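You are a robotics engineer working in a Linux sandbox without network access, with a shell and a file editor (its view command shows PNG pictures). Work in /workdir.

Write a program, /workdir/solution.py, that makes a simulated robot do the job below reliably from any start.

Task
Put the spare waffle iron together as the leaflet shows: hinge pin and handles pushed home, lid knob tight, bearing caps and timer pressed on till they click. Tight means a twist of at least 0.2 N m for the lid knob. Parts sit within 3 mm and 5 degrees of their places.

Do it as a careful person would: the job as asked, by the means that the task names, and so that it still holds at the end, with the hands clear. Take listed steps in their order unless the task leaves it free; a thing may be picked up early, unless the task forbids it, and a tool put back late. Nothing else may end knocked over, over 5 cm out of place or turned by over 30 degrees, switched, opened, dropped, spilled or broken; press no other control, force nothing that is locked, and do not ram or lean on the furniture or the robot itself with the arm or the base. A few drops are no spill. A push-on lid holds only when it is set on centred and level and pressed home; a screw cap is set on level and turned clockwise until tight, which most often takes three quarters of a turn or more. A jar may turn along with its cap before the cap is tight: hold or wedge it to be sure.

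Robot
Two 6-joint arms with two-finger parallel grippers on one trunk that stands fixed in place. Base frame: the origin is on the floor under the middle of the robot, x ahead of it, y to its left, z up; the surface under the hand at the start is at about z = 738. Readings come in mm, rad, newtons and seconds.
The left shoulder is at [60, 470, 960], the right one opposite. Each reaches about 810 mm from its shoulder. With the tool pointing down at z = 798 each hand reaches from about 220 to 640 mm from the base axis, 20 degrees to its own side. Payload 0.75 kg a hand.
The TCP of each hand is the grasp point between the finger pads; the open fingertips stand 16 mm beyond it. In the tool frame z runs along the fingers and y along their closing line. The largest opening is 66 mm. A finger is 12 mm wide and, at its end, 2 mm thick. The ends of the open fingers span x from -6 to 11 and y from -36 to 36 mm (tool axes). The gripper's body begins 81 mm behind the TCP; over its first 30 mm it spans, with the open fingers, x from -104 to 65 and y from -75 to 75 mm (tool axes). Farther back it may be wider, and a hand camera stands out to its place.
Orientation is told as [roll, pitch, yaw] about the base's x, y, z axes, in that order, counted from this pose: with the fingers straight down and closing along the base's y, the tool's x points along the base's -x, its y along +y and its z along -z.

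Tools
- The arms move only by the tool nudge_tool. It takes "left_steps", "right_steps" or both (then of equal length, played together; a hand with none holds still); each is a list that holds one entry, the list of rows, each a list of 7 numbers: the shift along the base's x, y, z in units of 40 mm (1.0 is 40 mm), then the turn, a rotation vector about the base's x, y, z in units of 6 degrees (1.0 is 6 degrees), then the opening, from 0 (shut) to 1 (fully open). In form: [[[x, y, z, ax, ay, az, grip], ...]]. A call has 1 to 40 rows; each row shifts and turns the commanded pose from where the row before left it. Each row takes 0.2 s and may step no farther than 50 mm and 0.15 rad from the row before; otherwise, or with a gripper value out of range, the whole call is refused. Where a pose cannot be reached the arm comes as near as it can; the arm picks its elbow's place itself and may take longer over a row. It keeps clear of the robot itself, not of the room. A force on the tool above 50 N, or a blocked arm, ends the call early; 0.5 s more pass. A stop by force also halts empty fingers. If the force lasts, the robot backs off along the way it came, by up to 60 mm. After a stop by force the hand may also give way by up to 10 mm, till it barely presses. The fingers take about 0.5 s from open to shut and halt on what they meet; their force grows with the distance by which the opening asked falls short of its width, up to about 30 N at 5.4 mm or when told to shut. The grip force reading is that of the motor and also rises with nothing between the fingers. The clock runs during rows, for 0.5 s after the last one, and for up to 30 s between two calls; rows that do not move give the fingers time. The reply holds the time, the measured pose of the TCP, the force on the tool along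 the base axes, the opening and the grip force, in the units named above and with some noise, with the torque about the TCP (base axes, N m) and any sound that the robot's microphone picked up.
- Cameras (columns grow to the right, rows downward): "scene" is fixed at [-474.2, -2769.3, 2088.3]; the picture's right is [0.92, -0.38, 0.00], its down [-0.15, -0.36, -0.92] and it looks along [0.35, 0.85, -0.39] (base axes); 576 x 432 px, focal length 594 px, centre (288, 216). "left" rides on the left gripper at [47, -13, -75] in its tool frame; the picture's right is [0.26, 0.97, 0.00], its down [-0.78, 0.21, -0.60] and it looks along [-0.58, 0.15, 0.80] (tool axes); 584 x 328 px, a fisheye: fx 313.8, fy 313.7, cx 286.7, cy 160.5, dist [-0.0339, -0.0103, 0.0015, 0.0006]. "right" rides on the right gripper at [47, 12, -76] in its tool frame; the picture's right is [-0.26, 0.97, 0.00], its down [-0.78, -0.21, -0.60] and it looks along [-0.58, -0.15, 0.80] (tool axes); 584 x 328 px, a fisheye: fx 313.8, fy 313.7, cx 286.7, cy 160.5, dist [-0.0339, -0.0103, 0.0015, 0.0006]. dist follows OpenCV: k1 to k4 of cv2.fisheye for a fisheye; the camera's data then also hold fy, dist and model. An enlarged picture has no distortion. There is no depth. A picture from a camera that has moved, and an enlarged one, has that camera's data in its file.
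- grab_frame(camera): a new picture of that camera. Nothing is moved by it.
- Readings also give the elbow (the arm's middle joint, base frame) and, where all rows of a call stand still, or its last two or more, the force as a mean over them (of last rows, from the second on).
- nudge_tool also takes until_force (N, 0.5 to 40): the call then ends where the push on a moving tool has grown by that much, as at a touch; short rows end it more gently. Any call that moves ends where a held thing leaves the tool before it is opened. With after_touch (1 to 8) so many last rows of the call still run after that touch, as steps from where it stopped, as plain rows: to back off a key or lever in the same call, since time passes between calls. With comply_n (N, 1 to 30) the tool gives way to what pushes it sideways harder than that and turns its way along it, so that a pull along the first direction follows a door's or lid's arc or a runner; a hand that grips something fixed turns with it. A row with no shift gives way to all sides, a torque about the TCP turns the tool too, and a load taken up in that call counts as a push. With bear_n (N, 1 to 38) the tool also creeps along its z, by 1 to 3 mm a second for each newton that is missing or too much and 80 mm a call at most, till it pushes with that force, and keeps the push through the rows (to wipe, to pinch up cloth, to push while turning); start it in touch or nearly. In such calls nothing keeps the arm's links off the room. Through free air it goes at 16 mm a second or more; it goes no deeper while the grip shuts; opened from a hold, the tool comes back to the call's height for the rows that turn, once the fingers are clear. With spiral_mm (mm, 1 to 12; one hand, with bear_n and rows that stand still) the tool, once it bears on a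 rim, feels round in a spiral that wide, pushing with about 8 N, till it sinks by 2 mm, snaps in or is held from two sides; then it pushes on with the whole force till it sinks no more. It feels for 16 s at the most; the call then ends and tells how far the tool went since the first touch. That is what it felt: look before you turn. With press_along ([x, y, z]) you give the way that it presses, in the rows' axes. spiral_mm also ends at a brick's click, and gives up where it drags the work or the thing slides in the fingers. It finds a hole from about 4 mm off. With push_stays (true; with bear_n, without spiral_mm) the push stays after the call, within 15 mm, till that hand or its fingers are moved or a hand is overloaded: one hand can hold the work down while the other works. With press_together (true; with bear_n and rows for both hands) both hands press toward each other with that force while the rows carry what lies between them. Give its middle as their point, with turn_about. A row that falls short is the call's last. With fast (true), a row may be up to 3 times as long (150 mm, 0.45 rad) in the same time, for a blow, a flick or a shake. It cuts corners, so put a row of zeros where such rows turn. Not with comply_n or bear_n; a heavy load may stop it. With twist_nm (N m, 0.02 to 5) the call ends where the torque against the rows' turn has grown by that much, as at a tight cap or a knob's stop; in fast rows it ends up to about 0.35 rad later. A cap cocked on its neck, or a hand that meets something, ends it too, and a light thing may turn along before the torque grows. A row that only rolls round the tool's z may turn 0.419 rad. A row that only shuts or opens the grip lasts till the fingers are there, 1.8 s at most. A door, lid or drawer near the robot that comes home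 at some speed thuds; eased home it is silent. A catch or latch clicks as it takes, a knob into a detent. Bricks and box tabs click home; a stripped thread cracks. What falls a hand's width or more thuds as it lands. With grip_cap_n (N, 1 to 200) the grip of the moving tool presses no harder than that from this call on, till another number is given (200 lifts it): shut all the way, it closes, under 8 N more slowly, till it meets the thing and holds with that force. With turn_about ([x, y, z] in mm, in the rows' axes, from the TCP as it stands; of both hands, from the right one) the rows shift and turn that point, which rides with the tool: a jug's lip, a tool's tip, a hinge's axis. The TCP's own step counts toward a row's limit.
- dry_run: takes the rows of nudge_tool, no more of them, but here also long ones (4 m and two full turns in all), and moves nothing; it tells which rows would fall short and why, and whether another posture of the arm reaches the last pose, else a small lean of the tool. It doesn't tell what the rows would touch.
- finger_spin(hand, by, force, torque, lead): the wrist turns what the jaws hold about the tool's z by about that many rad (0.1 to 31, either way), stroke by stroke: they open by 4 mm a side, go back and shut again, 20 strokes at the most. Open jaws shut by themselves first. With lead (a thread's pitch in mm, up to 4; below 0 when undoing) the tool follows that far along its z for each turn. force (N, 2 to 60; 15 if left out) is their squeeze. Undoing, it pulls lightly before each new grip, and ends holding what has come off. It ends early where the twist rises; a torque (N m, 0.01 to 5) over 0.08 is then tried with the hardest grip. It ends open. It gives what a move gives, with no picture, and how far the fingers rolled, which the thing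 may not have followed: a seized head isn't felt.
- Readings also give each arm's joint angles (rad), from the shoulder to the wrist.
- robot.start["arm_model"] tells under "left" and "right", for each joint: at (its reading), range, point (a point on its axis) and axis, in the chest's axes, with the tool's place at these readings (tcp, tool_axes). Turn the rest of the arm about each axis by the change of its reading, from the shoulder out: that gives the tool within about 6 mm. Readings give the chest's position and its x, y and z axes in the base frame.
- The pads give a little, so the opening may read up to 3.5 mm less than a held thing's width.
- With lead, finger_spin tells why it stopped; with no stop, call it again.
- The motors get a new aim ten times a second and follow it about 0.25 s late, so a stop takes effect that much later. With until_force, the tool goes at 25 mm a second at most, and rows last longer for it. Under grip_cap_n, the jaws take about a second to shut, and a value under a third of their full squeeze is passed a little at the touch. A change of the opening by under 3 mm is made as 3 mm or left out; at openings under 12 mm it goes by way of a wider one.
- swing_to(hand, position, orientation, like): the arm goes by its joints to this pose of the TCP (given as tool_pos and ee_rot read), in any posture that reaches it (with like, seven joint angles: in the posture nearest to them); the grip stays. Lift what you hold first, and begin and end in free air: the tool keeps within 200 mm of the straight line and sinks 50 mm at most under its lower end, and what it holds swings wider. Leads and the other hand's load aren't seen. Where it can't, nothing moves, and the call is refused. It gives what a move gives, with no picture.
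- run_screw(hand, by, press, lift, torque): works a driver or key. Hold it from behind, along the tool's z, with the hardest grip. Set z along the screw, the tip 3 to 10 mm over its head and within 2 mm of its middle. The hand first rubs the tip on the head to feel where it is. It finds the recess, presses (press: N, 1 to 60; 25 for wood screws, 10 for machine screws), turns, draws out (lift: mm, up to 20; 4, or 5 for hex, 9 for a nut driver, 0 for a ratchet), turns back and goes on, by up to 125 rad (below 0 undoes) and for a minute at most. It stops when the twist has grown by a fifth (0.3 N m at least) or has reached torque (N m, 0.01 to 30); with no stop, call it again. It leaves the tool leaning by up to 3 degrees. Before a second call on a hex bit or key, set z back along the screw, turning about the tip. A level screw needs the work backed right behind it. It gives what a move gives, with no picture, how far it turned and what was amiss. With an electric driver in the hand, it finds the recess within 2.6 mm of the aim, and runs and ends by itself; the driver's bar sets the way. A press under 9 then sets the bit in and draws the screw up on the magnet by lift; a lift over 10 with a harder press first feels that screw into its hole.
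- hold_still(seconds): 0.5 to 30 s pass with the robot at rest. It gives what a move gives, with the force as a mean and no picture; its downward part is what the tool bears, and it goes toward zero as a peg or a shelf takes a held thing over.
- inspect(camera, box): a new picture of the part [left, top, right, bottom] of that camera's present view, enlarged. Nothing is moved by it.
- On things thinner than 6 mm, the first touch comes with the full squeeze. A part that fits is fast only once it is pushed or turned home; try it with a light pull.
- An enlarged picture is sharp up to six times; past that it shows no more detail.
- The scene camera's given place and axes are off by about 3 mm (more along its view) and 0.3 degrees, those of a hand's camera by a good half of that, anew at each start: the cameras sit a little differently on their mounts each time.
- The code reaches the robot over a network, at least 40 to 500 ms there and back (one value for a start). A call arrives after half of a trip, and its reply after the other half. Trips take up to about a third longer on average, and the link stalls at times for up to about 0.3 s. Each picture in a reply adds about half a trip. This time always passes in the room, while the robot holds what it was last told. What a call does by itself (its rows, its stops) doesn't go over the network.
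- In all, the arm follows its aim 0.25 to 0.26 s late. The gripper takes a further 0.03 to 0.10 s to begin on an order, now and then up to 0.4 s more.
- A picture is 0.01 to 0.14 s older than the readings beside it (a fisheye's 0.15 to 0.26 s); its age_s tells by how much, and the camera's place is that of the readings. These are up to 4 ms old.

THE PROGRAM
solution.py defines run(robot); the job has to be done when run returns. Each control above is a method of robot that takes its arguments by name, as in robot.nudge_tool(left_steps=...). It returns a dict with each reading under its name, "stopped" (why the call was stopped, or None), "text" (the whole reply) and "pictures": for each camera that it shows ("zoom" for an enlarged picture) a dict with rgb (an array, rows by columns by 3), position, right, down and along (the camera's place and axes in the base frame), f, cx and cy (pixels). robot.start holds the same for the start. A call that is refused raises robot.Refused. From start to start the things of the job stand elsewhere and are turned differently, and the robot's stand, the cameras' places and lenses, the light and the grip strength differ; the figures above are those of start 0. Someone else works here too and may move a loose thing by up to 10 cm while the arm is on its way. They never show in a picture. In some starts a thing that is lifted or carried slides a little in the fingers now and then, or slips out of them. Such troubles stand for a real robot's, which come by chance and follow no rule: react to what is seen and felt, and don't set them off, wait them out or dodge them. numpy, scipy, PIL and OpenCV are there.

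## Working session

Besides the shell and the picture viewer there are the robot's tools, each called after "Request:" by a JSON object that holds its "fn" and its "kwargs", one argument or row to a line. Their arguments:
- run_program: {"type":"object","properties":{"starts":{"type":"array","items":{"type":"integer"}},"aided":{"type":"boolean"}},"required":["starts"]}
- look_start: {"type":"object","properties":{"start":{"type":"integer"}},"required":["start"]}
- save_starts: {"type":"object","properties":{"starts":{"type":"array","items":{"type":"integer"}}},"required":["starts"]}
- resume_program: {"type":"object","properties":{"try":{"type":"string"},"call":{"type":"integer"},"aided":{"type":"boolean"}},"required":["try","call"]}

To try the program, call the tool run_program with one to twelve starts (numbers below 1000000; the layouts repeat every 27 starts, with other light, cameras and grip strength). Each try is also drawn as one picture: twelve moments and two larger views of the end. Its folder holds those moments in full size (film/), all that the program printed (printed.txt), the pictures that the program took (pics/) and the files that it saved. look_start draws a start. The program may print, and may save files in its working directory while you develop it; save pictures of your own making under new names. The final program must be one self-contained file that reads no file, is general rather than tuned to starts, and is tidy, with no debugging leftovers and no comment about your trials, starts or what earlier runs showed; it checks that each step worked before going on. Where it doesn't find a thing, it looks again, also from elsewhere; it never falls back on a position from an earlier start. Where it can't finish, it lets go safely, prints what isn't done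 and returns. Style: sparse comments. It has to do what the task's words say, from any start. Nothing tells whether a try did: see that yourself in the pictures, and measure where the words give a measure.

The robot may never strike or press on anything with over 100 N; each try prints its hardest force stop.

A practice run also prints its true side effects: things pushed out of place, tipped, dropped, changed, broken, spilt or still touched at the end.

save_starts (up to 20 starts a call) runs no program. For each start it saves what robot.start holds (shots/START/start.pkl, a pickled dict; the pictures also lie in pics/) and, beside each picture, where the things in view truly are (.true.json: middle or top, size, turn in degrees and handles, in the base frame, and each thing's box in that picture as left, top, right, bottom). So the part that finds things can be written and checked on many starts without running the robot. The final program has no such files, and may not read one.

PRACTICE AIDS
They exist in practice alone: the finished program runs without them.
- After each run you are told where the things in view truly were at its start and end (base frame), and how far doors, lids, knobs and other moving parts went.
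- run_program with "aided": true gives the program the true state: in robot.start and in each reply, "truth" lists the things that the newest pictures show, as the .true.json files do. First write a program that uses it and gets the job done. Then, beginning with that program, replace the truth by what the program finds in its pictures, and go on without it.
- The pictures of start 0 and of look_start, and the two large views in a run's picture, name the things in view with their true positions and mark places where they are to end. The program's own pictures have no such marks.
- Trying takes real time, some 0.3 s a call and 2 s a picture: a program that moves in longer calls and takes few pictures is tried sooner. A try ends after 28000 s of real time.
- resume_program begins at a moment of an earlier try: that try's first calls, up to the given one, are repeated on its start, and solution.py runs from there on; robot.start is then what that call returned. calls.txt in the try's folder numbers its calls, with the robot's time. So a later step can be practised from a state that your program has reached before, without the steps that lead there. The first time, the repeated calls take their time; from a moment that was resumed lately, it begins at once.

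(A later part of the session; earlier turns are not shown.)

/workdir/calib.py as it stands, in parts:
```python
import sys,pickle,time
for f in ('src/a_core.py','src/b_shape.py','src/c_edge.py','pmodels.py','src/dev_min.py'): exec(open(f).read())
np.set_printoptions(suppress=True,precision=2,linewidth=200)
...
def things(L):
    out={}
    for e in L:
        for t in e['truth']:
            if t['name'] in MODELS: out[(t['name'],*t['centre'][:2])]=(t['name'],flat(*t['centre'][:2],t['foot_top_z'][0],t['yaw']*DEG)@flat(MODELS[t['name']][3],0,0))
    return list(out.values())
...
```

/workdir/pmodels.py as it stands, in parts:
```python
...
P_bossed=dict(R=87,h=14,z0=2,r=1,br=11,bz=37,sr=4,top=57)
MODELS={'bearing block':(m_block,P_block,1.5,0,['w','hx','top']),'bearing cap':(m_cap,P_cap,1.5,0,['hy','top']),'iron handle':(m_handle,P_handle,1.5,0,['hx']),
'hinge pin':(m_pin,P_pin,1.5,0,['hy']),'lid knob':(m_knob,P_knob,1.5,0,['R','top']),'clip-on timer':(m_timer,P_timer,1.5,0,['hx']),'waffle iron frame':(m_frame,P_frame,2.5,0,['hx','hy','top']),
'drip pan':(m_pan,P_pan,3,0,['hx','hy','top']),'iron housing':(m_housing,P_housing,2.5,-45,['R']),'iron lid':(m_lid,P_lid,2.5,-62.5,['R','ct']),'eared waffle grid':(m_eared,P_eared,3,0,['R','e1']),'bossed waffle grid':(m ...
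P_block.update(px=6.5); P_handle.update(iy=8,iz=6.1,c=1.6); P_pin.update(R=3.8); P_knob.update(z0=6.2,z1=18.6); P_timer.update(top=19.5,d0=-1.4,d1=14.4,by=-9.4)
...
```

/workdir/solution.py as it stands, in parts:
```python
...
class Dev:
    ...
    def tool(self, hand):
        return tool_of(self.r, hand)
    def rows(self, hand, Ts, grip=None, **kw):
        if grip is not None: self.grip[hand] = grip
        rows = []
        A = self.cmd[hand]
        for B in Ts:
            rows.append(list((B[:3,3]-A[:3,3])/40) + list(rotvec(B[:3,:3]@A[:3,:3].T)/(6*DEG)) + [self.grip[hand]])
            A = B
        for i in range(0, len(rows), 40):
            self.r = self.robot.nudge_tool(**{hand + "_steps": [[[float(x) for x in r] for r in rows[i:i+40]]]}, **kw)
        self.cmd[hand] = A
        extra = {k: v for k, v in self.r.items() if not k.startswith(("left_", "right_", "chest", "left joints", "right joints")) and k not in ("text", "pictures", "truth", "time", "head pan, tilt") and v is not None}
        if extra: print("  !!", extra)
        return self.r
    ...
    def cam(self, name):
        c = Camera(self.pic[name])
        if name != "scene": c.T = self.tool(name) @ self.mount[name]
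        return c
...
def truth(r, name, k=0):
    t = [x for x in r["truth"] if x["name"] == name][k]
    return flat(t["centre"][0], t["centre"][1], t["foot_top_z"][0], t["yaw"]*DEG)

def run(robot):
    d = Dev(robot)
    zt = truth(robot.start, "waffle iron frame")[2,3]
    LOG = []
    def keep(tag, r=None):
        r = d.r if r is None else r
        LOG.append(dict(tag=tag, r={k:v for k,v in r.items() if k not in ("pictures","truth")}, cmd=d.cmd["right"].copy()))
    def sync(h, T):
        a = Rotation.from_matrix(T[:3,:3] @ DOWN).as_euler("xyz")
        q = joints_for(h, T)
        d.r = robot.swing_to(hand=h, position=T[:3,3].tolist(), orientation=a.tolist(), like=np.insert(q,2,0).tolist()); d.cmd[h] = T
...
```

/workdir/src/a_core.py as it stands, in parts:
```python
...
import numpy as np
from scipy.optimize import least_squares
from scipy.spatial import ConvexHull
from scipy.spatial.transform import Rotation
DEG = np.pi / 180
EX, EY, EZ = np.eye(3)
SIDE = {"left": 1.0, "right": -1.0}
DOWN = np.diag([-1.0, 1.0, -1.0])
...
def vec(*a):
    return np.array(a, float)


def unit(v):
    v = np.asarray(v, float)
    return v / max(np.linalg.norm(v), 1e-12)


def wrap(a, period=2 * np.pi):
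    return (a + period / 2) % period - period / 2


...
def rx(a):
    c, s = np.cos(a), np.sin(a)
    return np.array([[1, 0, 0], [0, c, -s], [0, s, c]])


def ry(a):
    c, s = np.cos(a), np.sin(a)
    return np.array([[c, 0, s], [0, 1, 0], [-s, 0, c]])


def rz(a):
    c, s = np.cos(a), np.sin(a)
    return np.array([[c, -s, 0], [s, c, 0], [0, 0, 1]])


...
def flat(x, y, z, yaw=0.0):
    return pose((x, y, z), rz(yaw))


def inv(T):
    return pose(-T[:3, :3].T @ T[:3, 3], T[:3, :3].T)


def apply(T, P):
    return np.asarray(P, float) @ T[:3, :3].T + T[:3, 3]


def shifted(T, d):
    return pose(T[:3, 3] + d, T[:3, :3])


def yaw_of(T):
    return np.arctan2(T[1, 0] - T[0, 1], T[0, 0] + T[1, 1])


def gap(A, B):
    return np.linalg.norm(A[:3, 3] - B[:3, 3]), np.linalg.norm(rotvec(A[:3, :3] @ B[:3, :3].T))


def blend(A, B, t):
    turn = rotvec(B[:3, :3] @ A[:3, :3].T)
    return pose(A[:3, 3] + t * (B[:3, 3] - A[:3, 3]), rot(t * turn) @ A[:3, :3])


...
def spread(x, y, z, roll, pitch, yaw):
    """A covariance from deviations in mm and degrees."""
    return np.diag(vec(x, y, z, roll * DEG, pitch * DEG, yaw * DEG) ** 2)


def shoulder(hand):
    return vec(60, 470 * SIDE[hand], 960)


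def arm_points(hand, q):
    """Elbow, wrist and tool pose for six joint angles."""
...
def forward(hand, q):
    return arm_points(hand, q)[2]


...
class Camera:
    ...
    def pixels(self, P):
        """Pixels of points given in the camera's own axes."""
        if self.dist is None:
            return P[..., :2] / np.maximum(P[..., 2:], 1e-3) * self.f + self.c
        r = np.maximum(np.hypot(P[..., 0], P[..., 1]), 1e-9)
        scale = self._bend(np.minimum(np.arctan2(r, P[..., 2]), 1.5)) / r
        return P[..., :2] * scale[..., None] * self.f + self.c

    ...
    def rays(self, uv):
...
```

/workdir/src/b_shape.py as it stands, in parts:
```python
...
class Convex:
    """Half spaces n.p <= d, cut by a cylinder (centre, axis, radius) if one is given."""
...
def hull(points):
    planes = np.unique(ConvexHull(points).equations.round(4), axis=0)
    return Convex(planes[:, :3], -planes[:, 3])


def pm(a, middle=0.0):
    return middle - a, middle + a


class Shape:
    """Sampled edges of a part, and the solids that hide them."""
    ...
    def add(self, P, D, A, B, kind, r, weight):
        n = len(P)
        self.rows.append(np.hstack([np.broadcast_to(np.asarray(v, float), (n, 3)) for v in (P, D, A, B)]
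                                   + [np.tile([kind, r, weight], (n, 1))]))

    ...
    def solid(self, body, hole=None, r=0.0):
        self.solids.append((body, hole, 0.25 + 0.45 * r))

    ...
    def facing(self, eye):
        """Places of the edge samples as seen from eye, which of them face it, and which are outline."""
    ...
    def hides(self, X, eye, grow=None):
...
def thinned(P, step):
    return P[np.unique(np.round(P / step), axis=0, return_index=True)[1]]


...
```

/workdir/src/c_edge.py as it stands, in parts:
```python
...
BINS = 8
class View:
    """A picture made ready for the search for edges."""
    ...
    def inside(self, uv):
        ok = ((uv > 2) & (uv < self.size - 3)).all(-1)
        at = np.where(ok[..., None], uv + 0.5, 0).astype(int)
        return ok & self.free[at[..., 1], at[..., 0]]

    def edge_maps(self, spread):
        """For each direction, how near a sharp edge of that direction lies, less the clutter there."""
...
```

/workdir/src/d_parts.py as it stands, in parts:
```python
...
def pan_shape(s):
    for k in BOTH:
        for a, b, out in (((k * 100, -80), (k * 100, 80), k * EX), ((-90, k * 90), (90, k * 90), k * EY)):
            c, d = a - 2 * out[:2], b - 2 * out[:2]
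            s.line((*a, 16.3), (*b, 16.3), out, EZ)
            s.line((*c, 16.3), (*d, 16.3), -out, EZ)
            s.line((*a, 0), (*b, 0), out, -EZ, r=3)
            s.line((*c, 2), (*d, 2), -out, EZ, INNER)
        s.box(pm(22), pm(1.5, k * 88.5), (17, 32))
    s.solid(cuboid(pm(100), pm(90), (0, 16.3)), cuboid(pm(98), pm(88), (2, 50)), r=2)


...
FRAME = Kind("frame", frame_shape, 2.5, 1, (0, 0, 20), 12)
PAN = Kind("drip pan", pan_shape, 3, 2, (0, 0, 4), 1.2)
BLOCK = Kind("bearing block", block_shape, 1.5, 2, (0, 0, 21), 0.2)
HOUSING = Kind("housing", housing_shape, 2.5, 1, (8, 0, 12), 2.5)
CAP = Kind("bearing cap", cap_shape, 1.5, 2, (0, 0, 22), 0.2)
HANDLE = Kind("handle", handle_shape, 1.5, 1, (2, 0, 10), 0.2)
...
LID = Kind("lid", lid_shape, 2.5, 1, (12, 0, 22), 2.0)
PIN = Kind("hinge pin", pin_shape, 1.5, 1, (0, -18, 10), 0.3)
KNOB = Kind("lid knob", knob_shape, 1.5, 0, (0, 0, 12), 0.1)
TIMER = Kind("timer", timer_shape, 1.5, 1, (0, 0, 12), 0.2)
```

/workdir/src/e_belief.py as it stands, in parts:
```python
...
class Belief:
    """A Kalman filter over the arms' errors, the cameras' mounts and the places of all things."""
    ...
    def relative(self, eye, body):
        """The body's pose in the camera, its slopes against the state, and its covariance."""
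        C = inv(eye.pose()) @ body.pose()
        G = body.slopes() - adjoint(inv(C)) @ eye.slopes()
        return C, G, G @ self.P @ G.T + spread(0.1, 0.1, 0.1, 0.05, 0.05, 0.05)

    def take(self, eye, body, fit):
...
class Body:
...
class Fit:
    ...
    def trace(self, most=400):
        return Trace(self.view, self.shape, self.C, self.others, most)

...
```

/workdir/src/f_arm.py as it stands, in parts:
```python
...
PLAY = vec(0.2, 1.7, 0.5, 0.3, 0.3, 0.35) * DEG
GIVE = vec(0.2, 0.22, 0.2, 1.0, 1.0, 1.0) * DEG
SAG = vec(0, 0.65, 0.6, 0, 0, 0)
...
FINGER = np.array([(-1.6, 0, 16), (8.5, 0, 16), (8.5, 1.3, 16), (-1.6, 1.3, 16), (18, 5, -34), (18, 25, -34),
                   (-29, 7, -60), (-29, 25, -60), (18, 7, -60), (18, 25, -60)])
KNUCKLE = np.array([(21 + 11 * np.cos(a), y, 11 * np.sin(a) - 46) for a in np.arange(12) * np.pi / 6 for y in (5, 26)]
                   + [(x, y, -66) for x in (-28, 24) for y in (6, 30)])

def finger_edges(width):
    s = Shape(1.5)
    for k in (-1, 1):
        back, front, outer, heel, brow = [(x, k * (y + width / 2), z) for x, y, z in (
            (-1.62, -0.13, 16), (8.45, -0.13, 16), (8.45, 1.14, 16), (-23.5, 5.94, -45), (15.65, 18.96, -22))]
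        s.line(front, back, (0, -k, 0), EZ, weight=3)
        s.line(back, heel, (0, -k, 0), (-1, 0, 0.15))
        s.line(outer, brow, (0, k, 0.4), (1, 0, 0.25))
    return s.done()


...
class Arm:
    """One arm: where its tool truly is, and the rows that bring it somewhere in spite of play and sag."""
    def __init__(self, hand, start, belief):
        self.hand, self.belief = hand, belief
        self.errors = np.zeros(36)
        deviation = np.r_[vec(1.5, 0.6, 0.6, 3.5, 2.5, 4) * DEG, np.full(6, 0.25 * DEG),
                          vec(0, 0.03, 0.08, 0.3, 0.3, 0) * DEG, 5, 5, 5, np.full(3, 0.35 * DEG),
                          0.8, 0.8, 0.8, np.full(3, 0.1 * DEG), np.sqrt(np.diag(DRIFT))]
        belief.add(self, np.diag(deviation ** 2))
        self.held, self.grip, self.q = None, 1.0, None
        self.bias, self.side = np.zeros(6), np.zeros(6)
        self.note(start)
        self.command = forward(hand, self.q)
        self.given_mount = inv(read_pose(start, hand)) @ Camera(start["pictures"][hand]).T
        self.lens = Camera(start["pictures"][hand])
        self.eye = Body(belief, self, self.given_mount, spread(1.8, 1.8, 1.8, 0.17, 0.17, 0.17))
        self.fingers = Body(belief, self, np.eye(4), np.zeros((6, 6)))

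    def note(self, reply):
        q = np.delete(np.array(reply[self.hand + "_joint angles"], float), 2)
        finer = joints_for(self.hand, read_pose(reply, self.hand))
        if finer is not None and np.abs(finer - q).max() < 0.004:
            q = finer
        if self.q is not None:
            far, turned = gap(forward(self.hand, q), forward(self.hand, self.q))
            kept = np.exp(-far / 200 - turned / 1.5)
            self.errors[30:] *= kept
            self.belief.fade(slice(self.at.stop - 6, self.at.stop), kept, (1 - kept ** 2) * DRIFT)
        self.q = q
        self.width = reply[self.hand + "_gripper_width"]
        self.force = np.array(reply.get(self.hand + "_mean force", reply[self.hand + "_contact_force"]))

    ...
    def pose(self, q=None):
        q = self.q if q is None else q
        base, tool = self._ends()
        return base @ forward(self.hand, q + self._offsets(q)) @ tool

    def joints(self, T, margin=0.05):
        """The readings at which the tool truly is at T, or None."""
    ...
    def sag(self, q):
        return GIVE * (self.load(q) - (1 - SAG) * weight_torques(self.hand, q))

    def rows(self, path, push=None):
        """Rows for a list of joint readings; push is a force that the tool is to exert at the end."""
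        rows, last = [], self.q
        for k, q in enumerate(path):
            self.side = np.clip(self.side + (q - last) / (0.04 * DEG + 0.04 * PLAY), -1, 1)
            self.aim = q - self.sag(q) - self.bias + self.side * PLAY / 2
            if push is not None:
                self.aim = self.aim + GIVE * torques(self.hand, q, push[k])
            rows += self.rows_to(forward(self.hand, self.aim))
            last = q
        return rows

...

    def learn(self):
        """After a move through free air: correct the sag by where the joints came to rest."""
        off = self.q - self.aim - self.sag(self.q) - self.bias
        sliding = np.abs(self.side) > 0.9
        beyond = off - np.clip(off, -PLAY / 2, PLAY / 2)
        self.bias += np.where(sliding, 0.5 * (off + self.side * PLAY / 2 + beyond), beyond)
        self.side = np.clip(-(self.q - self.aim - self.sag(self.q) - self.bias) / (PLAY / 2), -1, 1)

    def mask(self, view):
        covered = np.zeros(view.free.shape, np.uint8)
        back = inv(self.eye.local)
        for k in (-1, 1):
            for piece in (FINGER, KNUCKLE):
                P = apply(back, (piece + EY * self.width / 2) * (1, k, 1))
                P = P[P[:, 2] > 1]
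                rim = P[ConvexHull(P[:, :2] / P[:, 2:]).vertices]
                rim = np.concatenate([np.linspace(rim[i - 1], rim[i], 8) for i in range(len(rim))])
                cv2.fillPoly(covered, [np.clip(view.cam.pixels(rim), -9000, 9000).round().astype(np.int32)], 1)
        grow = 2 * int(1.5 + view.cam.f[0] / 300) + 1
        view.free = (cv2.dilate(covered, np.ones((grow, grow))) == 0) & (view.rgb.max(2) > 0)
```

```bash
cd /workdir; python - <<'E'
s=open('src/f_arm.py').read()
s=s.replace("GIVE = vec(0.2, 0.22, 0.2, 1.0, 1.0, 1.0) * DEG","GIVE = vec(1.0, 0.22, 0.25, 4.0, 1.3, 4.5) * DEG")
s=s.replace('''def finger_edges(width):''','''def corners(x, y, z):
    return np.array([(a, b, c) for a in x for b in y for c in z], float)


def crust(points, step):
    """Points all over the convex hull of some corners."""
    found = []
    for a, b, c in points[ConvexHull(points).simplices]:
        n = int(1.5 * np.linalg.norm([b - a, c - a, c - b], axis=1).max() / step) + 1
        i, j = np.nonzero(np.add.outer(np.arange(n + 1), np.arange(n + 1)) <= n)
        found.append(a + np.outer(i / n, b - a) + np.outer(j / n, c - a))
    return thinned(np.vstack(found), step)


JAW = [FINGER, KNUCKLE, corners((-26, 22), (5, 40), (-95, -64))]
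PALM = [corners((-30, 25), pm(63), (-102, -74)), corners(pm(28), pm(32), (-220, -100)),
        corners((-112, -58), pm(22), (-137, -92)), corners((-60, -28), pm(20), (-137, -105)),
        corners((25, 66), pm(26), (-102, -64))]
JAW_POINTS = np.vstack([crust(FINGER, 3.0)[crust(FINGER, 3.0)[:, 2] > -15]] + [crust(P, 9.0) for P in JAW])
PALM_POINTS = np.vstack([crust(P, 18.0) for P in PALM])
JAW_SOLIDS, PALM_SOLIDS = [hull(P) for P in JAW], [hull(P) for P in PALM]


def hand_points(width):
    jaw = JAW_POINTS + EY * width / 2
    return np.vstack([jaw, jaw * (1, -1, 1), PALM_POINTS])


def hand_shape(width):
    s = Shape(1)
    for body in PALM_SOLIDS:
        s.solid(body)
    for body in JAW_SOLIDS:
        for k in BOTH:
            s.solid(Convex(body.n * (1, k, 1), body.d + body.n[:, 1] * width / 2))
    return s


def finger_edges(width):''')
s=s.replace("    for k in (-1, 1):","    for k in BOTH:").replace("        for k in (-1, 1):","        for k in BOTH:")
s=s.replace('''    def mask(self, view):''','''    def lose_track(self):
        """After a stop or a seeking move the robot's own aim lies about where the arm is."""
        self.side[:] = 0
        self.aim = self.q - self.sag(self.q) - self.bias
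        self.command, self.in_step = forward(self.hand, self.aim), False

    def limbs(self, q=None):
        elbow, wrist, _ = arm_points(self.hand, self.q if q is None else q)
        return np.vstack([np.linspace(shoulder(self.hand), elbow, 6)[2:], np.linspace(elbow, wrist, 9)[1:]])

    def mask(self, view):''')
s=s.replace("        self.command = forward(hand, self.q)\n","        self.lose_track()\n")
open('src/f_arm.py','w').write(s)
s=open('src/a_core.py').read()
s=s.replace("from scipy.optimize import least_squares\nfrom scipy.spatial import ConvexHull","from scipy.spatial import ConvexHull, cKDTree")
open('src/a_core.py','w').write(s)
E
sed -i '1a from scipy.optimize import least_squares' calib.py
cat > src/g_find.py <<'E'


# ---------------------------------------------------------------- finding parts on the table

RED, BLUE, DARK, GREEN, PLAIN = range(5)
UPRIGHT = np.eye(4)


def colours(view):
    """How much each pixel is red, blue, dark, green, or none of these."""
    if not hasattr(view, "colours"):
        rgb = cv2.GaussianBlur(view.rgb.astype(np.float32), (0, 0), 1.0)
        light = rgb.mean(2)
        r, g, b = np.moveaxis(rgb + 8, 2, 0)
        bright = np.percentile(light[view.free], 85) if view.free.any() else 200
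        red, blue, green = (np.clip(v, 0, 1) for v in (
            ((r - g) / r - 0.25) / 0.12, ((b - r) / b - 0.25) / 0.15, ((g - r) / g - 0.12) / 0.1 * (g > b)))
        vivid = np.maximum(red, blue)
        dark = np.clip((0.68 - light / bright) / 0.15, 0, 1) * (1 - vivid)
        view.colours = np.array([red, blue, dark, green, (1 - vivid) * (1 - dark)], np.float32)
    return view.colours


def paint(kind, P):
    """The colour of points on a part, or -1 where it tells nothing."""
    x, y, z = P.T
    if kind is FRAME:
        return np.where((abs(x - 140) < 20) & (abs(y + 72) < 18), RED, DARK)
    if kind is LID:
        return np.where(z > 44, DARK, -1)
    if kind is PIN:
        return np.where(y < -17, RED, np.where(y > -5, PLAIN, -1))
    if kind is TIMER:
        top = np.where((abs(x) < 16) & (abs(y - 6.5) < 6), GREEN, np.where(np.hypot(x, y + 9.4) < 3.5, RED, -1))
        return np.where(z > 18, np.where((abs(x) > 8) & (y < -4), PLAIN, top), PLAIN)
    return np.full(len(P), {BLOCK: BLUE, HANDLE: RED, CAP: DARK, KNOB: DARK, EARED: DARK, BOSSED: DARK}.get(kind, -1))


def some(rows, most):
    return rows[np.random.RandomState(0).permutation(len(rows))[:most]]


def tint(view, kind, C):
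    """How well the colours in a view agree with a part at C; None if they tell nothing."""
    P = some(kind.skin, 1500)
    uv = view.cam.pixels(apply(C, P))
    shown = view.inside(uv) & ~kind.shape.hides(P, inv(C)[:3, 3], -1.5)
    colour, (u, v) = paint(kind, P)[shown], uv[shown].round().astype(int).T
    agree = [min(1.0, colours(view)[c, v, u][colour == c].mean() * (3 if c == GREEN else 1))
             for c in np.unique(colour) if c >= 0 and (colour == c).sum() > 3]
    return np.mean(agree) if agree else None


class Stencil:
    """What a part that rests in a given way shows from above: rows of x, y, level, direction or colour, weight."""

    def __init__(self, kind, rest):
        s, above = kind.shape, apply(inv(rest), (0, 0, 5000))
        X, seen, outline = s.facing(above)
        P, D = apply(rest, X), s.D @ rest[:3, :3].T
        keep = seen & (np.abs(D[:, 2]) < 0.3) & ~s.hides(X, above)
        keep &= (np.maximum(s.A @ rest[2, :3], s.B @ rest[2, :3]) > 0.5) & (P[:, 2] > 3)
        level = lambda z: np.round(z / 6) * 6
        edges = np.c_[P[:, :2], level(P[:, 2]), np.arctan2(D[:, 1], D[:, 0]), 1.0 + outline]
        self.edges = some(edges[keep], 110)
        self.edges[:, 4] /= self.edges[:, 4].sum()
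        P, colour = apply(rest, kind.skin), paint(kind, kind.skin)
        keep = (colour >= 0) & ~s.hides(kind.skin, above, -0.8)
        groups = [some(np.c_[P[:, :2], level(P[:, 2]), colour][keep & (colour == c)], 16) for c in set(colour[keep])]
        self.spots = np.vstack([np.zeros((0, 5))] + [np.c_[g, np.full(len(g), 0.6 / len(g) / len(groups))]
                                                     for g in groups])
        self.reach = np.linalg.norm(self.edges[:, :2], axis=1).max()


class Sweep:
    """Slides a stencil over a view that is laid out on the table, within a rectangle of it."""

    def __init__(self, view, C, stencil, low, high, free):
        self.view, self.C, self.stencil, self.free = view, C, stencil, free
        self.cell = np.clip(stencil.reach / 28, 1.5, 4.0)
        self.pad = int(stencil.reach / self.cell) + 6
        self.count = np.maximum(((high - low) / self.cell).astype(int), 1)
        self.origin = low - self.pad * self.cell
        self.grid = np.moveaxis(np.indices(self.count + 2 * self.pad), 0, -1) * self.cell + self.origin
        scale = view.cam.f[0] / np.linalg.norm(apply(C, (*(low + high) / 2, 0)))
        self.blur = 2 if scale * self.cell < 2.8 else 4 if scale * self.cell < 5.5 else 7
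        self.levels, self.layers = {}, {}

    def layer(self, z, direction=None, colour=None):
        if z not in self.levels:
            P = apply(self.C, np.dstack([self.grid, np.full(self.grid.shape[:2], z)]))
            uv = self.view.cam.pixels(P)
            ok = self.view.inside(uv) & (P[..., 2] > 30)
            u, v = np.moveaxis(np.where(ok[..., None], uv + 0.5, 0).astype(int), -1, 0)
            self.levels[z] = u, v, (ok & self.free[v, u]).astype(np.float32), np.gradient(uv, axis=(0, 1))
        u, v, ok, (along_x, along_y) = self.levels[z]
        key = z, direction, colour
        if key not in self.layers:
            if colour is None:
                t = along_x * np.cos(direction * np.pi / 16) + along_y * np.sin(direction * np.pi / 16)
                k = np.round(np.arctan2(t[..., 0], -t[..., 1]) / np.pi * BINS).astype(int) % BINS
                self.layers[key] = self.view.edge_maps(self.blur)[k, v, u] * ok
            else:
                self.layers[key] = (colours(self.view)[colour, v, u] - 0.5) * ok
        return self.layers[key], ok

    def scores(self, yaw, first, count):
        total, shown = np.zeros((2, *count), np.float32)
        R = rz(yaw)[:2, :2] / self.cell
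        for rows in (self.stencil.edges, self.stencil.spots):
            places = np.round(rows[:, :2] @ R.T).astype(int) + self.pad + first
            for (i, j), (z, what, weight) in zip(places.tolist(), rows[:, 2:].tolist()):
                if rows is self.stencil.edges:
                    layer, ok = self.layer(z, direction=round((what + yaw) / np.pi * 16) % 16)
                    shown += weight * ok[i:i + count[0], j:j + count[1]]
                else:
                    layer, ok = self.layer(z, colour=int(what))
                total += weight * layer[i:i + count[0], j:j + count[1]]
        return total / np.maximum(shown, 0.75) - (shown < 0.45)

    def places(self, turns, most):
        """The likeliest places, each as its score and a few poses."""
        step = self.cell / self.stencil.reach
        yaws = np.arange(0, 2 * np.pi / turns, max(2 * step, 6 * DEG)) if turns else np.zeros(1)
        stack = np.array([self.scores(yaw, 0, self.count) for yaw in yaws])
        best, found = stack.max(0), []
        while len(found) < most and best.max() > 0.12:
            at = np.array(np.unravel_index(best.argmax(), best.shape))
            by_yaw, poses = stack[(slice(None), *(slice(max(a - 2, 0), a + 3) for a in at))].max((1, 2)), []
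            for _ in range(2 if turns else 1):
                coarse = yaws[by_yaw.argmax()]
                by_yaw[np.abs(wrap(yaws - coarse, 2 * np.pi / max(turns, 1))) < 0.5] = -9
                fine = coarse + (np.arange(-3, 4) * 1.5 * DEG if turns else np.zeros(1))
                near = np.array([self.scores(yaw, at - 3, (7, 7)) for yaw in fine])
                k, i, j = np.unravel_index(near.argmax(), near.shape)
                poses.append((near.max(), flat(*self.grid[tuple(at + self.pad - 3 + (i, j))], 0, fine[k])))
            top = max(score for score, _ in poses)
            found.append((top, [T for score, T in poses if score > 0.7 * top]))
            best[np.linalg.norm(np.moveaxis(np.indices(best.shape), 0, -1) - at, axis=2) * self.cell < 28] = -9
        return found
E
cat > src/h_world.py <<'E'


# ---------------------------------------------------------------- moving and looking

class Trouble(Exception):
    """A step that did not work."""


class Part(Body):
    def __init__(self, belief, kind, parent, local, cov):
        super().__init__(belief, parent, local, cov, kind.shape)
        self.kind, self.borne, self.fitted = kind, 0.0, False

    def centre(self):
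        return apply(self.pose(), self.shape.middle)

    def rides_on(self, body):
        return self.parent is body or (isinstance(self.parent, Part) and self.parent.rides_on(body))


class Room:
    """What one arm and its load have to keep clear of."""

    def __init__(self, world, arm, without=()):
        self.arm, self.floor = arm, world.table.local[2, 3]
        other = world.other(arm)
        things = [p for p in world.parts if p not in without and not p.rides_on(arm)]
        self.things = cKDTree(np.vstack([world.leaflet] + [apply(p.pose(), p.kind.skin) for p in things]),
                              balanced_tree=False)
        self.other_hand = cKDTree(apply(other.pose(), hand_points(other.width)))
        self.other_limbs = cKDTree(other.limbs())

    def clearance(self, q, width, load=None, floor=True):
        """How far the arm at q stays from everything, up to 40 mm; load is points in the tool's axes."""
        P = hand_points(width)
        slack = np.clip(-0.12 * (P[:, 2] + 15), 0, 9)
        if load is not None:
            P, slack = np.vstack([P, load]), np.r_[slack, np.zeros(len(load))]
        P, limbs = apply(self.arm.pose(q), P), self.arm.limbs(q)
        far = lambda tree, points, most: tree.query(points, distance_upper_bound=most)[0]
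        gaps = [40, (far(self.things, P, 50) - slack).min(), far(self.things, limbs, 90).min() - 50,
                far(self.other_hand, P[::3], 65).min() - 25, far(self.other_limbs, P[::3], 110).min() - 70,
                far(self.other_hand, limbs, 110).min() - 70, far(self.other_limbs, limbs, 150).min() - 110]
        return min(gaps + [(P[:, 2] - slack).min() - self.floor] * floor)


class Rig:
    """The robot with what it knows of the table."""

    def __init__(self, robot):
        self.robot, self.belief = robot, Belief()
        self.left, self.right = self.arms = [Arm(hand, robot.start, self.belief) for hand in SIDE]
        self.table = Body(self.belief, None, flat(0, 0, 740), spread(0, 0, 7, 0, 0, 0))
        self.parts, self.leaflet = [], np.zeros((1, 3))

    def other(self, arm):
        return self.right if arm is self.left else self.left

    def note(self, reply):
        for arm in self.arms:
            arm.note(reply)
        self.reply = reply
        return reply

    def send(self, plans, **how):
        """Plays rows for one or both arms; False if they were cut short."""
        count = max(len(rows) for rows in plans.values())
        for first in range(0, count, 40):
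            steps = {arm.hand + "_steps": [(rows + arm.still(count - len(rows)))[first:first + 40]]
                     for arm, rows in plans.items()}
            reply = self.note(self.robot.nudge_tool(**steps, **how))
            short = bool(reply["stopped"]) or any("out of reach" in key for key in reply)
            if short or "bear_n" in how or "comply_n" in how:
                for arm in plans:
                    arm.lose_track()
            if short:
                return False
        return True

    def get_in_step(self, arm):
        """Rows count from the robot's own aim; a swing on the spot makes that known again."""
        if not arm.in_step:
            T = arm.command
            try:
                self.note(self.robot.swing_to(
                    hand=arm.hand, position=T[:3, 3].tolist(), like=np.insert(arm.q, 2, 0).tolist(),
                    orientation=Rotation.from_matrix(T[:3, :3] @ DOWN).as_euler("xyz").tolist()))
                arm.in_step = True
            except self.robot.Refused:
                pass

    def set_grip(self, arm, width):
        arm.grip = float(np.clip(width / 66, 0, 1))
        self.send({arm: arm.still(4)})

    def line(self, arm, A, B, step):
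        far, turned = gap(A, B)
        n = int(max(far / step, turned * 300 / step)) + 1
        path = [arm.joints(blend(A, B, (k + 1) / n), 0.0) for k in range(n)]
        return None if any(q is None for q in path) else path

    def glide(self, arm, T, step=12.0, **how):
        """A straight move of the tool."""
        path = self.line(arm, arm.pose(), T, step)
        if path is None:
            raise Trouble(f"the {arm.hand} hand does not reach")
        free = self.send({arm: arm.rows(path) + arm.still(2)}, **how)
        if free and arm.touching is None:
            arm.learn()
        return free

    def settle(self, arm, goal, within=0.8, tries=4):
        """Repeats small moves till the tool is at the pose that goal() gives."""
        for _ in range(tries):
            far, turned = gap(arm.pose(), goal())
            if far < within and turned < within * DEG:
                break
            self.glide(arm, goal(), 6.0)

    def load_of(self, arm):
        carried = [apply(inv(arm.pose()) @ p.pose(), p.kind.coarse) for p in self.parts if p.rides_on(arm)]
        return thinned(np.vstack(carried), 12.0) if carried else None

    def raised(self, arm, q, height):
        """A pose above q, drawn in towards the shoulder as far as it has to be."""
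        T = shifted(arm.pose(q), height * EZ)
        inward = unit((shoulder(arm.hand) - T[:3, 3]) * (1, 1, 0))
        return next((B for B in (shifted(T, inward * d) for d in range(0, 200, 20))
                     if arm.joints(B) is not None), None)

    def route(self, arm, q, room):
        """Legs of a way to q: straight up, across by the joints, straight down."""
        load, step = self.load_of(arm), 34.0 if arm.held is None else 24.0
        width = max(arm.width, 66 * arm.grip)
        ends = [(arm.pose(e)[:3, 3], min(room.clearance(e, width, load), 18) - 2) for e in (arm.q, q)]
        best = -99, None
        for up, down in sorted(((a, b) for a in (0, 50, 110, 180, 260) for b in (0, 50, 110, 180, 260)), key=sum):
            A, B = self.raised(arm, arm.q, up), self.raised(arm, q, down)
            if A is None or B is None:
                continue
            a, b = arm.joints(A), arm.joints(B)
            n = int(max(np.abs(b - a) * (650, 650, 500, 300, 300, 270)) / step) + 1
            legs = [self.line(arm, arm.pose(), A, 0.7 * step) if up else [], list(np.linspace(a, b, n + 1)[1:]),
                    self.line(arm, B, arm.pose(q), 0.7 * step) if down else []]
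            if any(leg is None for leg in legs):
                continue
            worst = 0
            for p in sum(legs, []):
                need = min([18] + [c + 0.12 * np.linalg.norm(arm.pose(p)[:3, 3] - at) for at, c in ends])
                worst = min(worst, room.clearance(p, width, load) - need)
                if worst < best[0]:
                    break
            if worst > best[0]:
                best = worst, legs
            if worst == 0:
                break
        return best[1] if best[0] > -7 else None

    def travel(self, arm, T):
        q = arm.joints(T)
        legs = None if q is None else self.route(arm, q, Room(self, arm))
        if legs is None:
            raise Trouble(f"no free way for the {arm.hand} hand")
        rows = sum((arm.rows(leg) + arm.still(2) for leg in legs if leg), [])
        if not self.send({arm: rows}):
            raise Trouble(f"the {arm.hand} hand was stopped on its way")
        arm.learn()

    def viewpoints(self, arm, target, distance, steepness, pixel=(290, 115)):
        """Reachable tool poses that show the target from the given steepness, the handiest first."""
        ray = arm.eye.local[:3, :3] @ arm.lens.T[:3, :3].T @ arm.lens.rays(pixel)
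        side = unit(np.cross(ray, EX))
        M = np.array([ray, side, np.cross(ray, side)])
        outward, found = np.arctan2(*(target - shoulder(arm.hand))[1::-1]), []
        for elevation in steepness:
            for bearing in outward + np.arange(-90, 91, 15) * DEG:
                for roll in (0, -0.5, 0.5):
                    R = rz(bearing) @ ry(elevation * DEG) @ rx(roll) @ M
                    T = pose(target - R @ (ray * distance + arm.eye.local[:3, 3]), R)
                    q = arm.joints(T, 0.12)
                    if q is not None:
                        found.append((abs(q[3]) + 0.5 * abs(q[5]) + 0.015 * abs(elevation - steepness[0]), T))
        return [T for _, T in sorted(found, key=lambda f: f[0])]

    def go_to_any(self, arm, poses):
        room = Room(self, arm)
        for T in poses:
            if room.clearance(arm.joints(T), 66, self.load_of(arm)) > 25:
                try:
                    self.travel(arm, T)
                    return True
                except Trouble:
                    pass
        return False

    def picture(self, arm, at=None, size=None):
        """A view of the hand's camera; if a point is given, enlarged to so many mm around it."""
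        if at is None:
            pic = self.robot.grab_frame(camera=arm.hand)["pictures"][arm.hand]
        else:
            P, limit = apply(inv(arm.eye.pose()), at), vec(*arm.lens.rgb.shape[1::-1])
            half = np.clip(size / 2 * arm.lens.f[0] / np.linalg.norm(P), 45, limit[1] / 2)
            middle = np.clip(arm.lens.pixels(P), half, limit - half)
            box = np.r_[middle - half, middle + half].astype(int).tolist()
            pic = self.robot.inspect(camera=arm.hand, box=box)["pictures"]["zoom"]
        view = View(pic)
        view.arm = arm
        arm.mask(view)
        return view

    def in_the_way(self, view, part):
        back, other = inv(view.arm.eye.pose()), self.other(view.arm)
        sight = unit(apply(back, part.centre()))
        near = [(p.shape, back @ p.pose()) for p in self.parts if p is not part and np.linalg.norm(
            np.cross(sight, apply(back, p.centre()))) < p.shape.size + part.shape.size]
        return near + [(hand_shape(other.width), back @ other.pose())]

    def measure(self, view, part, least=0.42):
        """Fits a part to a view and takes that in; None if the view does not show enough of it."""
        C, _, S = self.belief.relative(view.arm.eye, part)
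        fit = Fit(view, part.shape, C, S, self.in_the_way(view, part))
        if fit.trace().weight.sum() < 14:
            return None
        fit = fit.best(self.belief.dice)
        good = fit.shown > 12 and fit.match > least and fit.strain < 35
        if good:
            self.belief.take(view.arm.eye, part, fit)
        self.record(view, part, fit, good)
        return good

    def record(self, view, part, fit, good):
        pass

    def measure_all(self, view, parts=None):
        eye = view.arm.eye.pose()[:3, 3]
        parts = [p for p in self.parts if np.linalg.norm(p.centre() - eye) < 620] if parts is None else parts
        return {p: self.measure(view, p) for p in sorted(parts, key=lambda p: -p.shape.size)}

    def calibrate_mount(self, arm):
        for width in (40, 66):
            self.set_grip(arm, width)
            view = self.picture(arm, arm.pose()[:3, 3], 95)
            view.free = view.rgb.max(2) > 0
            C, _, S = self.belief.relative(arm.eye, arm.fingers)
            fit = Fit(view, finger_edges(arm.width), C, S).best(self.belief.dice)
            if fit.match > 0.45:
                self.belief.take(arm.eye, arm.fingers, fit)
            self.record(view, arm.fingers, fit, fit.match > 0.45)
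E
python - <<'E'
s=open('/workdir/src/f_arm.py').read()
s=s.replace("        self.held, self.grip, self.q = None, 1.0, None\n","        self.held, self.touching, self.grip, self.q = None, None, 1.0, None\n")
s=s.replace('''    def learn(self):''','''    def still(self, count):
        return [[0.0] * 6 + [self.grip]] * count

    def learn(self):''')
s=s.replace("        rows, last = [], self.q\n","        rows = []\n").replace("(q - last) / (0.04","(q - self.last) / (0.04").replace("            last = q\n","            self.last = q\n").replace("        self.q = q\n","        self.q = self.last = q\n")
open('/workdir/src/f_arm.py','w').write(s)
E
cat > src/dev_log.py <<'E'


import pickle, time, copy
np.set_printoptions(suppress=True, precision=2, linewidth=200)
OUT = open("out.txt", "w")
def say(*a):
    print(*a, file=OUT, flush=True)
NAMES = {'waffle iron frame': (FRAME, 0), 'drip pan': (PAN, 0), 'bearing block': (BLOCK, 0), 'iron housing': (HOUSING, -41), 'eared waffle grid': (EARED, 0),
         'bossed waffle grid': (BOSSED, 0), 'iron lid': (LID, -62.5), 'hinge pin': (PIN, 0), 'iron handle': (HANDLE, 0), 'bearing cap': (CAP, 0), 'lid knob': (KNOB, 0), 'clip-on timer': (TIMER, 0)}
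def true_parts(reply):
    return [(NAMES[t['name']][0], flat(*t['centre'][:2], t['foot_top_z'][0], t['yaw'] * DEG) @ flat(NAMES[t['name']][1], 0, 0), t) for t in reply.get('truth', []) if t['name'] in NAMES]
def show(T):
    return '(%.1f %.1f %.1f | %.1f %.1f %.1f)' % (*T[:3, 3], *Rotation.from_matrix(T[:3, :3]).as_euler('xyz', degrees=True))
class Spy:
    def __init__(self, robot):
        self.robot, self.start, self.Refused, self.n, self.truth, self.pic = robot, robot.start, robot.Refused, 0, true_parts(robot.start), None
    def __getattr__(self, name):
        def call(**kw):
            r = getattr(self.robot, name)(**kw); self.n += 1
            if r.get('truth'): self.truth = true_parts(r)
            if r.get('pictures'): self.pic = list(r['pictures'].values())[0]
            extra = {k: v for k, v in r.items() if not k.startswith(("left_", "right_", "chest", "stopped in")) and k not in ("text", "pictures", "truth", "time", "head pan, tilt") and v is not None and 'times;' not in k}
            if extra: say('   !! call', self.n, name, str(extra)[:420])
            return r
        return call
class Logged:
    views = None
    def picture(self, arm, *a, **k):
        view = super().picture(arm, *a, **k)
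        self.flush(); self.cur = (self.robot.n, view, [])
        if self.views is not None:
            self.views.append(dict(n=self.robot.n, hand=arm.hand, pic=self.robot.pic, reply={k: v for k, v in self.reply.items() if k not in ('pictures', 'truth')}, eye=arm.eye.pose(), truth=[(k.name, T) for k, T, t in self.robot.truth]))
        return view
    def flush(self):
        if getattr(self, 'cur', None):
            n, view, marks = self.cur
            im = (255 * (view.rgb / 255.) ** 0.75).astype(np.uint8); im[~view.free] = im[~view.free] // 2 + np.uint8([0, 0, 60])
            for uv, good in marks:
                for u in uv: cv2.circle(im, tuple(np.round(u * 8).astype(int)), 4, (0, 255, 0) if good else (255, 0, 255), -1, cv2.LINE_AA, 3)
            cv2.putText(im, '%d %s' % (n, view.arm.hand), (3, 14), 0, 0.5, (255, 255, 0))
            cv2.imwrite('v%04d.jpg' % n, im[..., ::-1], [cv2.IMWRITE_JPEG_QUALITY, 90]); self.cur = None
    def record(self, view, part, fit, good):
        if getattr(self, 'cur', None) and self.cur[1] is view: self.cur[2].append((fit.trace().uv, good))
        name = part.kind.name if hasattr(part, 'kind') else 'fingers'
        err = ''
        ts = [T for k, T, t in self.robot.truth if hasattr(part, 'kind') and k is part.kind]
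        if ts:
            P = part.pose(); T = min(ts, key=lambda T: np.linalg.norm(T[:3, 3] - P[:3, 3]))
            err = 'err %s %.1f' % (P[:3, 3] - T[:3, 3], wrap(yaw_of(P) - yaw_of(T), 2 * np.pi / part.kind.turns if part.kind.turns else 1e-9) / DEG)
        say('    v%d %s %-13s %s m%.2f n%3d s%4.1f d%s %s' % (self.robot.n, view.arm.hand[0], name, 'ok ' if good else 'BAD', fit.match, fit.shown, fit.strain, show(inv(fit.C0) @ fit.C), err))
E
cat > exp8.py <<'E'

class Dev(Logged, Rig):
    pass

def run(robot):
    w = Dev(Spy(robot)); w.views = []
    zt = w.robot.truth[0][1][2, 3]
    rs = np.random.RandomState(0)
    for k, T, t in w.robot.truth:
        w.parts.append(Part(w.belief, k, w.table, shifted(T, (rs.randn()*2, rs.randn()*2, -zt)), spread(30 if k is FRAME else 4, 30 if k is FRAME else 4, 0.15, 0.05, 0.05, 3)))
    w.parts[0].put(w.table, w.parts[0].local, spread(3, 3, .15, .05, .05, 1))
    for arm in w.arms:
        w.get_in_step(arm)
    for arm in w.arms:
        w.travel(arm, pose((280, 480 * SIDE[arm.hand], 1030), DOWN))
    for arm in w.arms:
        w.calibrate_mount(arm)
        say(arm.hand, 'mount', show(inv(arm.given_mount) @ arm.eye.local))
    for arm, spots in ((w.right, ((600, -170), (380, -150), (670, -400), (690, -640), (390, -560))), (w.left, ((600, -100), (380, -80), (400, 230), (640, 150), (680, 380)))):
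        for spot in spots:
            t = time.process_time()
            ok = w.go_to_any(arm, w.viewpoints(arm, vec(*spot, 740), 450, (70, 60, 50), (290, 150)))
            say(arm.hand, spot, ok, show(arm.pose()), arm.q, 'bias', arm.bias / DEG, 'cpu %.1f' % (time.process_time() - t))
            w.measure_all(w.picture(arm))
            say('table', w.table.local[2, 3] - zt, 'offsets', arm.errors[:6] / DEG, 'cpu %.1f' % (time.process_time() - t))
        w.travel(arm, pose((280, 480 * SIDE[arm.hand], 1030), DOWN))
    w.flush()
    pickle.dump(w.views, open("views.pkl", "wb"))
E
cat > mk.sh <<'E'
#!/bin/bash
# usage: mk.sh extra files...
cat src/[a-z]_*.py "$@" > solution.py && python -m py_compile solution.py && wc -l solution.py
E
chmod +x mk.sh; ./mk.sh src/dev_log.py exp8.py
cat > tmp/t.py <<'E'
import pickle,os
src=open('solution.py').read(); os.chdir('tmp'); exec(src)
class Fake:
    class Refused(Exception): pass
    start=pickle.load(open('../shots/12/start.pkl','rb'))
w=Dev(Spy(Fake()))
print(len(hand_points(66)))
for arm in w.arms:
    t=time.time(); V=w.viewpoints(arm,vec(600,-170,740),450,(70,60,50),(290,150)); print(len(V),show(V[0]),arm.joints(V[0]),time.time()-t)
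    r=Room(w,arm); print(r.clearance(arm.q,66),time.time()-t); legs=w.route(arm,arm.joints(V[0]),r); print([len(l) for l in legs] if legs else None,time.time()-t)
E
python tmp/t.py
```

```text
1484 solution.py
1240
1 (407.7 -39.6 1013.7 | -151.4 2.9 168.8) [0.86 0.77 0.61 0.36 1.41 0.65] 0.008522510528564453
40 0.009996175765991211
[0, 11, 0] 0.02166581153869629
52 (423.0 -216.3 1052.1 | -175.5 -6.5 -142.2) [ 0.65  0.38  1.08 -0.08  1.79 -0.03] 0.014477014541625977
40 0.015733003616333008
[0, 8, 0] 0.024837493896484375
```

Request:
{"fn": "run_program", "kwargs": {
  "starts": [2,16],
  "aided": true
}}

```text
start 2: the program ran to its end; ended at 73 s after 34 calls; force stops 0; side effects: none; picture: runs/012_start2/film.png
truly, at the start (base frame, mm): waffle iron frame middle [586.0, -157.0, 796.0], turned -91.0 degrees; drip pan middle [635.0, -626.0, 760.0], turned -34.0 degrees; bearing block middle [375.0, -37.0, 764.0], turned -154.0 degrees; bearing block middle [265.0, -93.0, 764.0], turned 77.0 degrees; iron housing middle [377.0, 255.0, 768.0], turned -89.0 degrees; eared waffle grid middle [610.0, 142.0, 756.0], turned -91.0 degrees; bossed waffle grid middle [697.0, 367.0, 773.0], turned -17.0 degrees; iron lid middle [370.0, -579.0, 767.0], turned -95.0 degrees; hinge pin middle [408.0, -232.0, 754.0], turned -179.0 degrees; iron handle middle [656.0, -404.0, 754.0], turned -153.0 degrees; iron handle middle [540.0, -387.0, 754.0], turned 31.0 degrees; bearing cap middle [436.0, -104.0, 762.0], turned -120.0 degrees; bearing cap middle [309.0, -152.0, 762.0], turned 5.0 degrees; lid knob middle [301.0, -216.0, 754.0], turned -180.0 degrees; clip-on timer middle [343.0, -273.0, 754.0], turned -162.0 degrees
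truly, at the end (base frame, mm): waffle iron frame middle [586.0, -157.0, 796.0], turned -91.0 degrees; drip pan middle [635.0, -626.0, 760.0], turned -34.0 degrees; bearing block middle [375.0, -37.0, 764.0], turned -154.0 degrees; bearing block middle [265.0, -93.0, 764.0], turned 77.0 degrees; iron housing middle [377.0, 255.0, 768.0], turned -89.0 degrees; eared waffle grid middle [610.0, 142.0, 756.0], turned -91.0 degrees; bossed waffle grid middle [697.0, 367.0, 773.0], turned -17.0 degrees; iron lid middle [370.0, -579.0, 767.0], turned -95.0 degrees; hinge pin middle [408.0, -232.0, 754.0], turned -179.0 degrees; iron handle middle [656.0, -404.0, 754.0], turned -153.0 degrees; iron handle middle [540.0, -387.0, 754.0], turned 31.0 degrees; bearing cap middle [436.0, -104.0, 762.0], turned -120.0 degrees; bearing cap middle [309.0, -152.0, 762.0], turned 5.0 degrees; lid knob middle [301.0, -216.0, 754.0], turned -180.0 degrees; clip-on timer middle [343.0, -273.0, 754.0], turned -162.0 degrees

start 16: the program ran to its end; ended at 80 s after 34 calls; force stops 0; side effects: none; picture: runs/012_start16/film.png
truly, at the start (base frame, mm): waffle iron frame middle [616.0, -162.0, 799.0], turned -94.0 degrees; drip pan middle [598.0, -672.0, 763.0], turned -3.0 degrees; bearing block middle [408.0, -106.0, 767.0], turned 27.0 degrees; bearing block middle [337.0, -53.0, 767.0], turned -94.0 degrees; iron housing middle [391.0, 234.0, 771.0], turned -96.0 degrees; eared waffle grid middle [636.0, 134.0, 759.0], turned -93.0 degrees; bossed waffle grid middle [756.0, 351.0, 776.0], turned 146.0 degrees; iron lid middle [350.0, -552.0, 770.0], turned -92.0 degrees; hinge pin middle [434.0, -305.0, 757.0], turned -112.0 degrees; iron handle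 middle [507.0, -428.0, 757.0], turned -63.0 degrees; iron handle middle [664.0, -429.0, 757.0], turned 78.0 degrees; bearing cap middle [325.0, -242.0, 765.0], turned 76.0 degrees; bearing cap middle [340.0, -106.0, 765.0], turned -103.0 degrees; lid knob middle [311.0, -162.0, 757.0], turned -68.0 degrees; clip-on timer middle [386.0, -179.0, 757.0], turned 143.0 degrees
truly, at the end (base frame, mm): waffle iron frame middle [616.0, -162.0, 799.0], turned -94.0 degrees; drip pan middle [598.0, -672.0, 763.0], turned -3.0 degrees; bearing block middle [408.0, -106.0, 767.0], turned 27.0 degrees; bearing block middle [337.0, -53.0, 767.0], turned -94.0 degrees; iron housing middle [391.0, 234.0, 771.0], turned -96.0 degrees; eared waffle grid middle [636.0, 134.0, 759.0], turned -93.0 degrees; bossed waffle grid middle [756.0, 351.0, 776.0], turned 146.0 degrees; iron lid middle [350.0, -552.0, 770.0], turned -92.0 degrees; hinge pin middle [434.0, -305.0, 757.0], turned -112.0 degrees; iron handle middle [507.0, -428.0, 757.0], turned -63.0 degrees; iron handle middle [664.0, -429.0, 757.0], turned 78.0 degrees; bearing cap middle [325.0, -242.0, 765.0], turned 76.0 degrees; bearing cap middle [340.0, -106.0, 765.0], turned -103.0 degrees; lid knob middle [311.0, -162.0, 757.0], turned -68.0 degrees; clip-on timer middle [386.0, -179.0, 757.0], turned 143.0 degrees
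```

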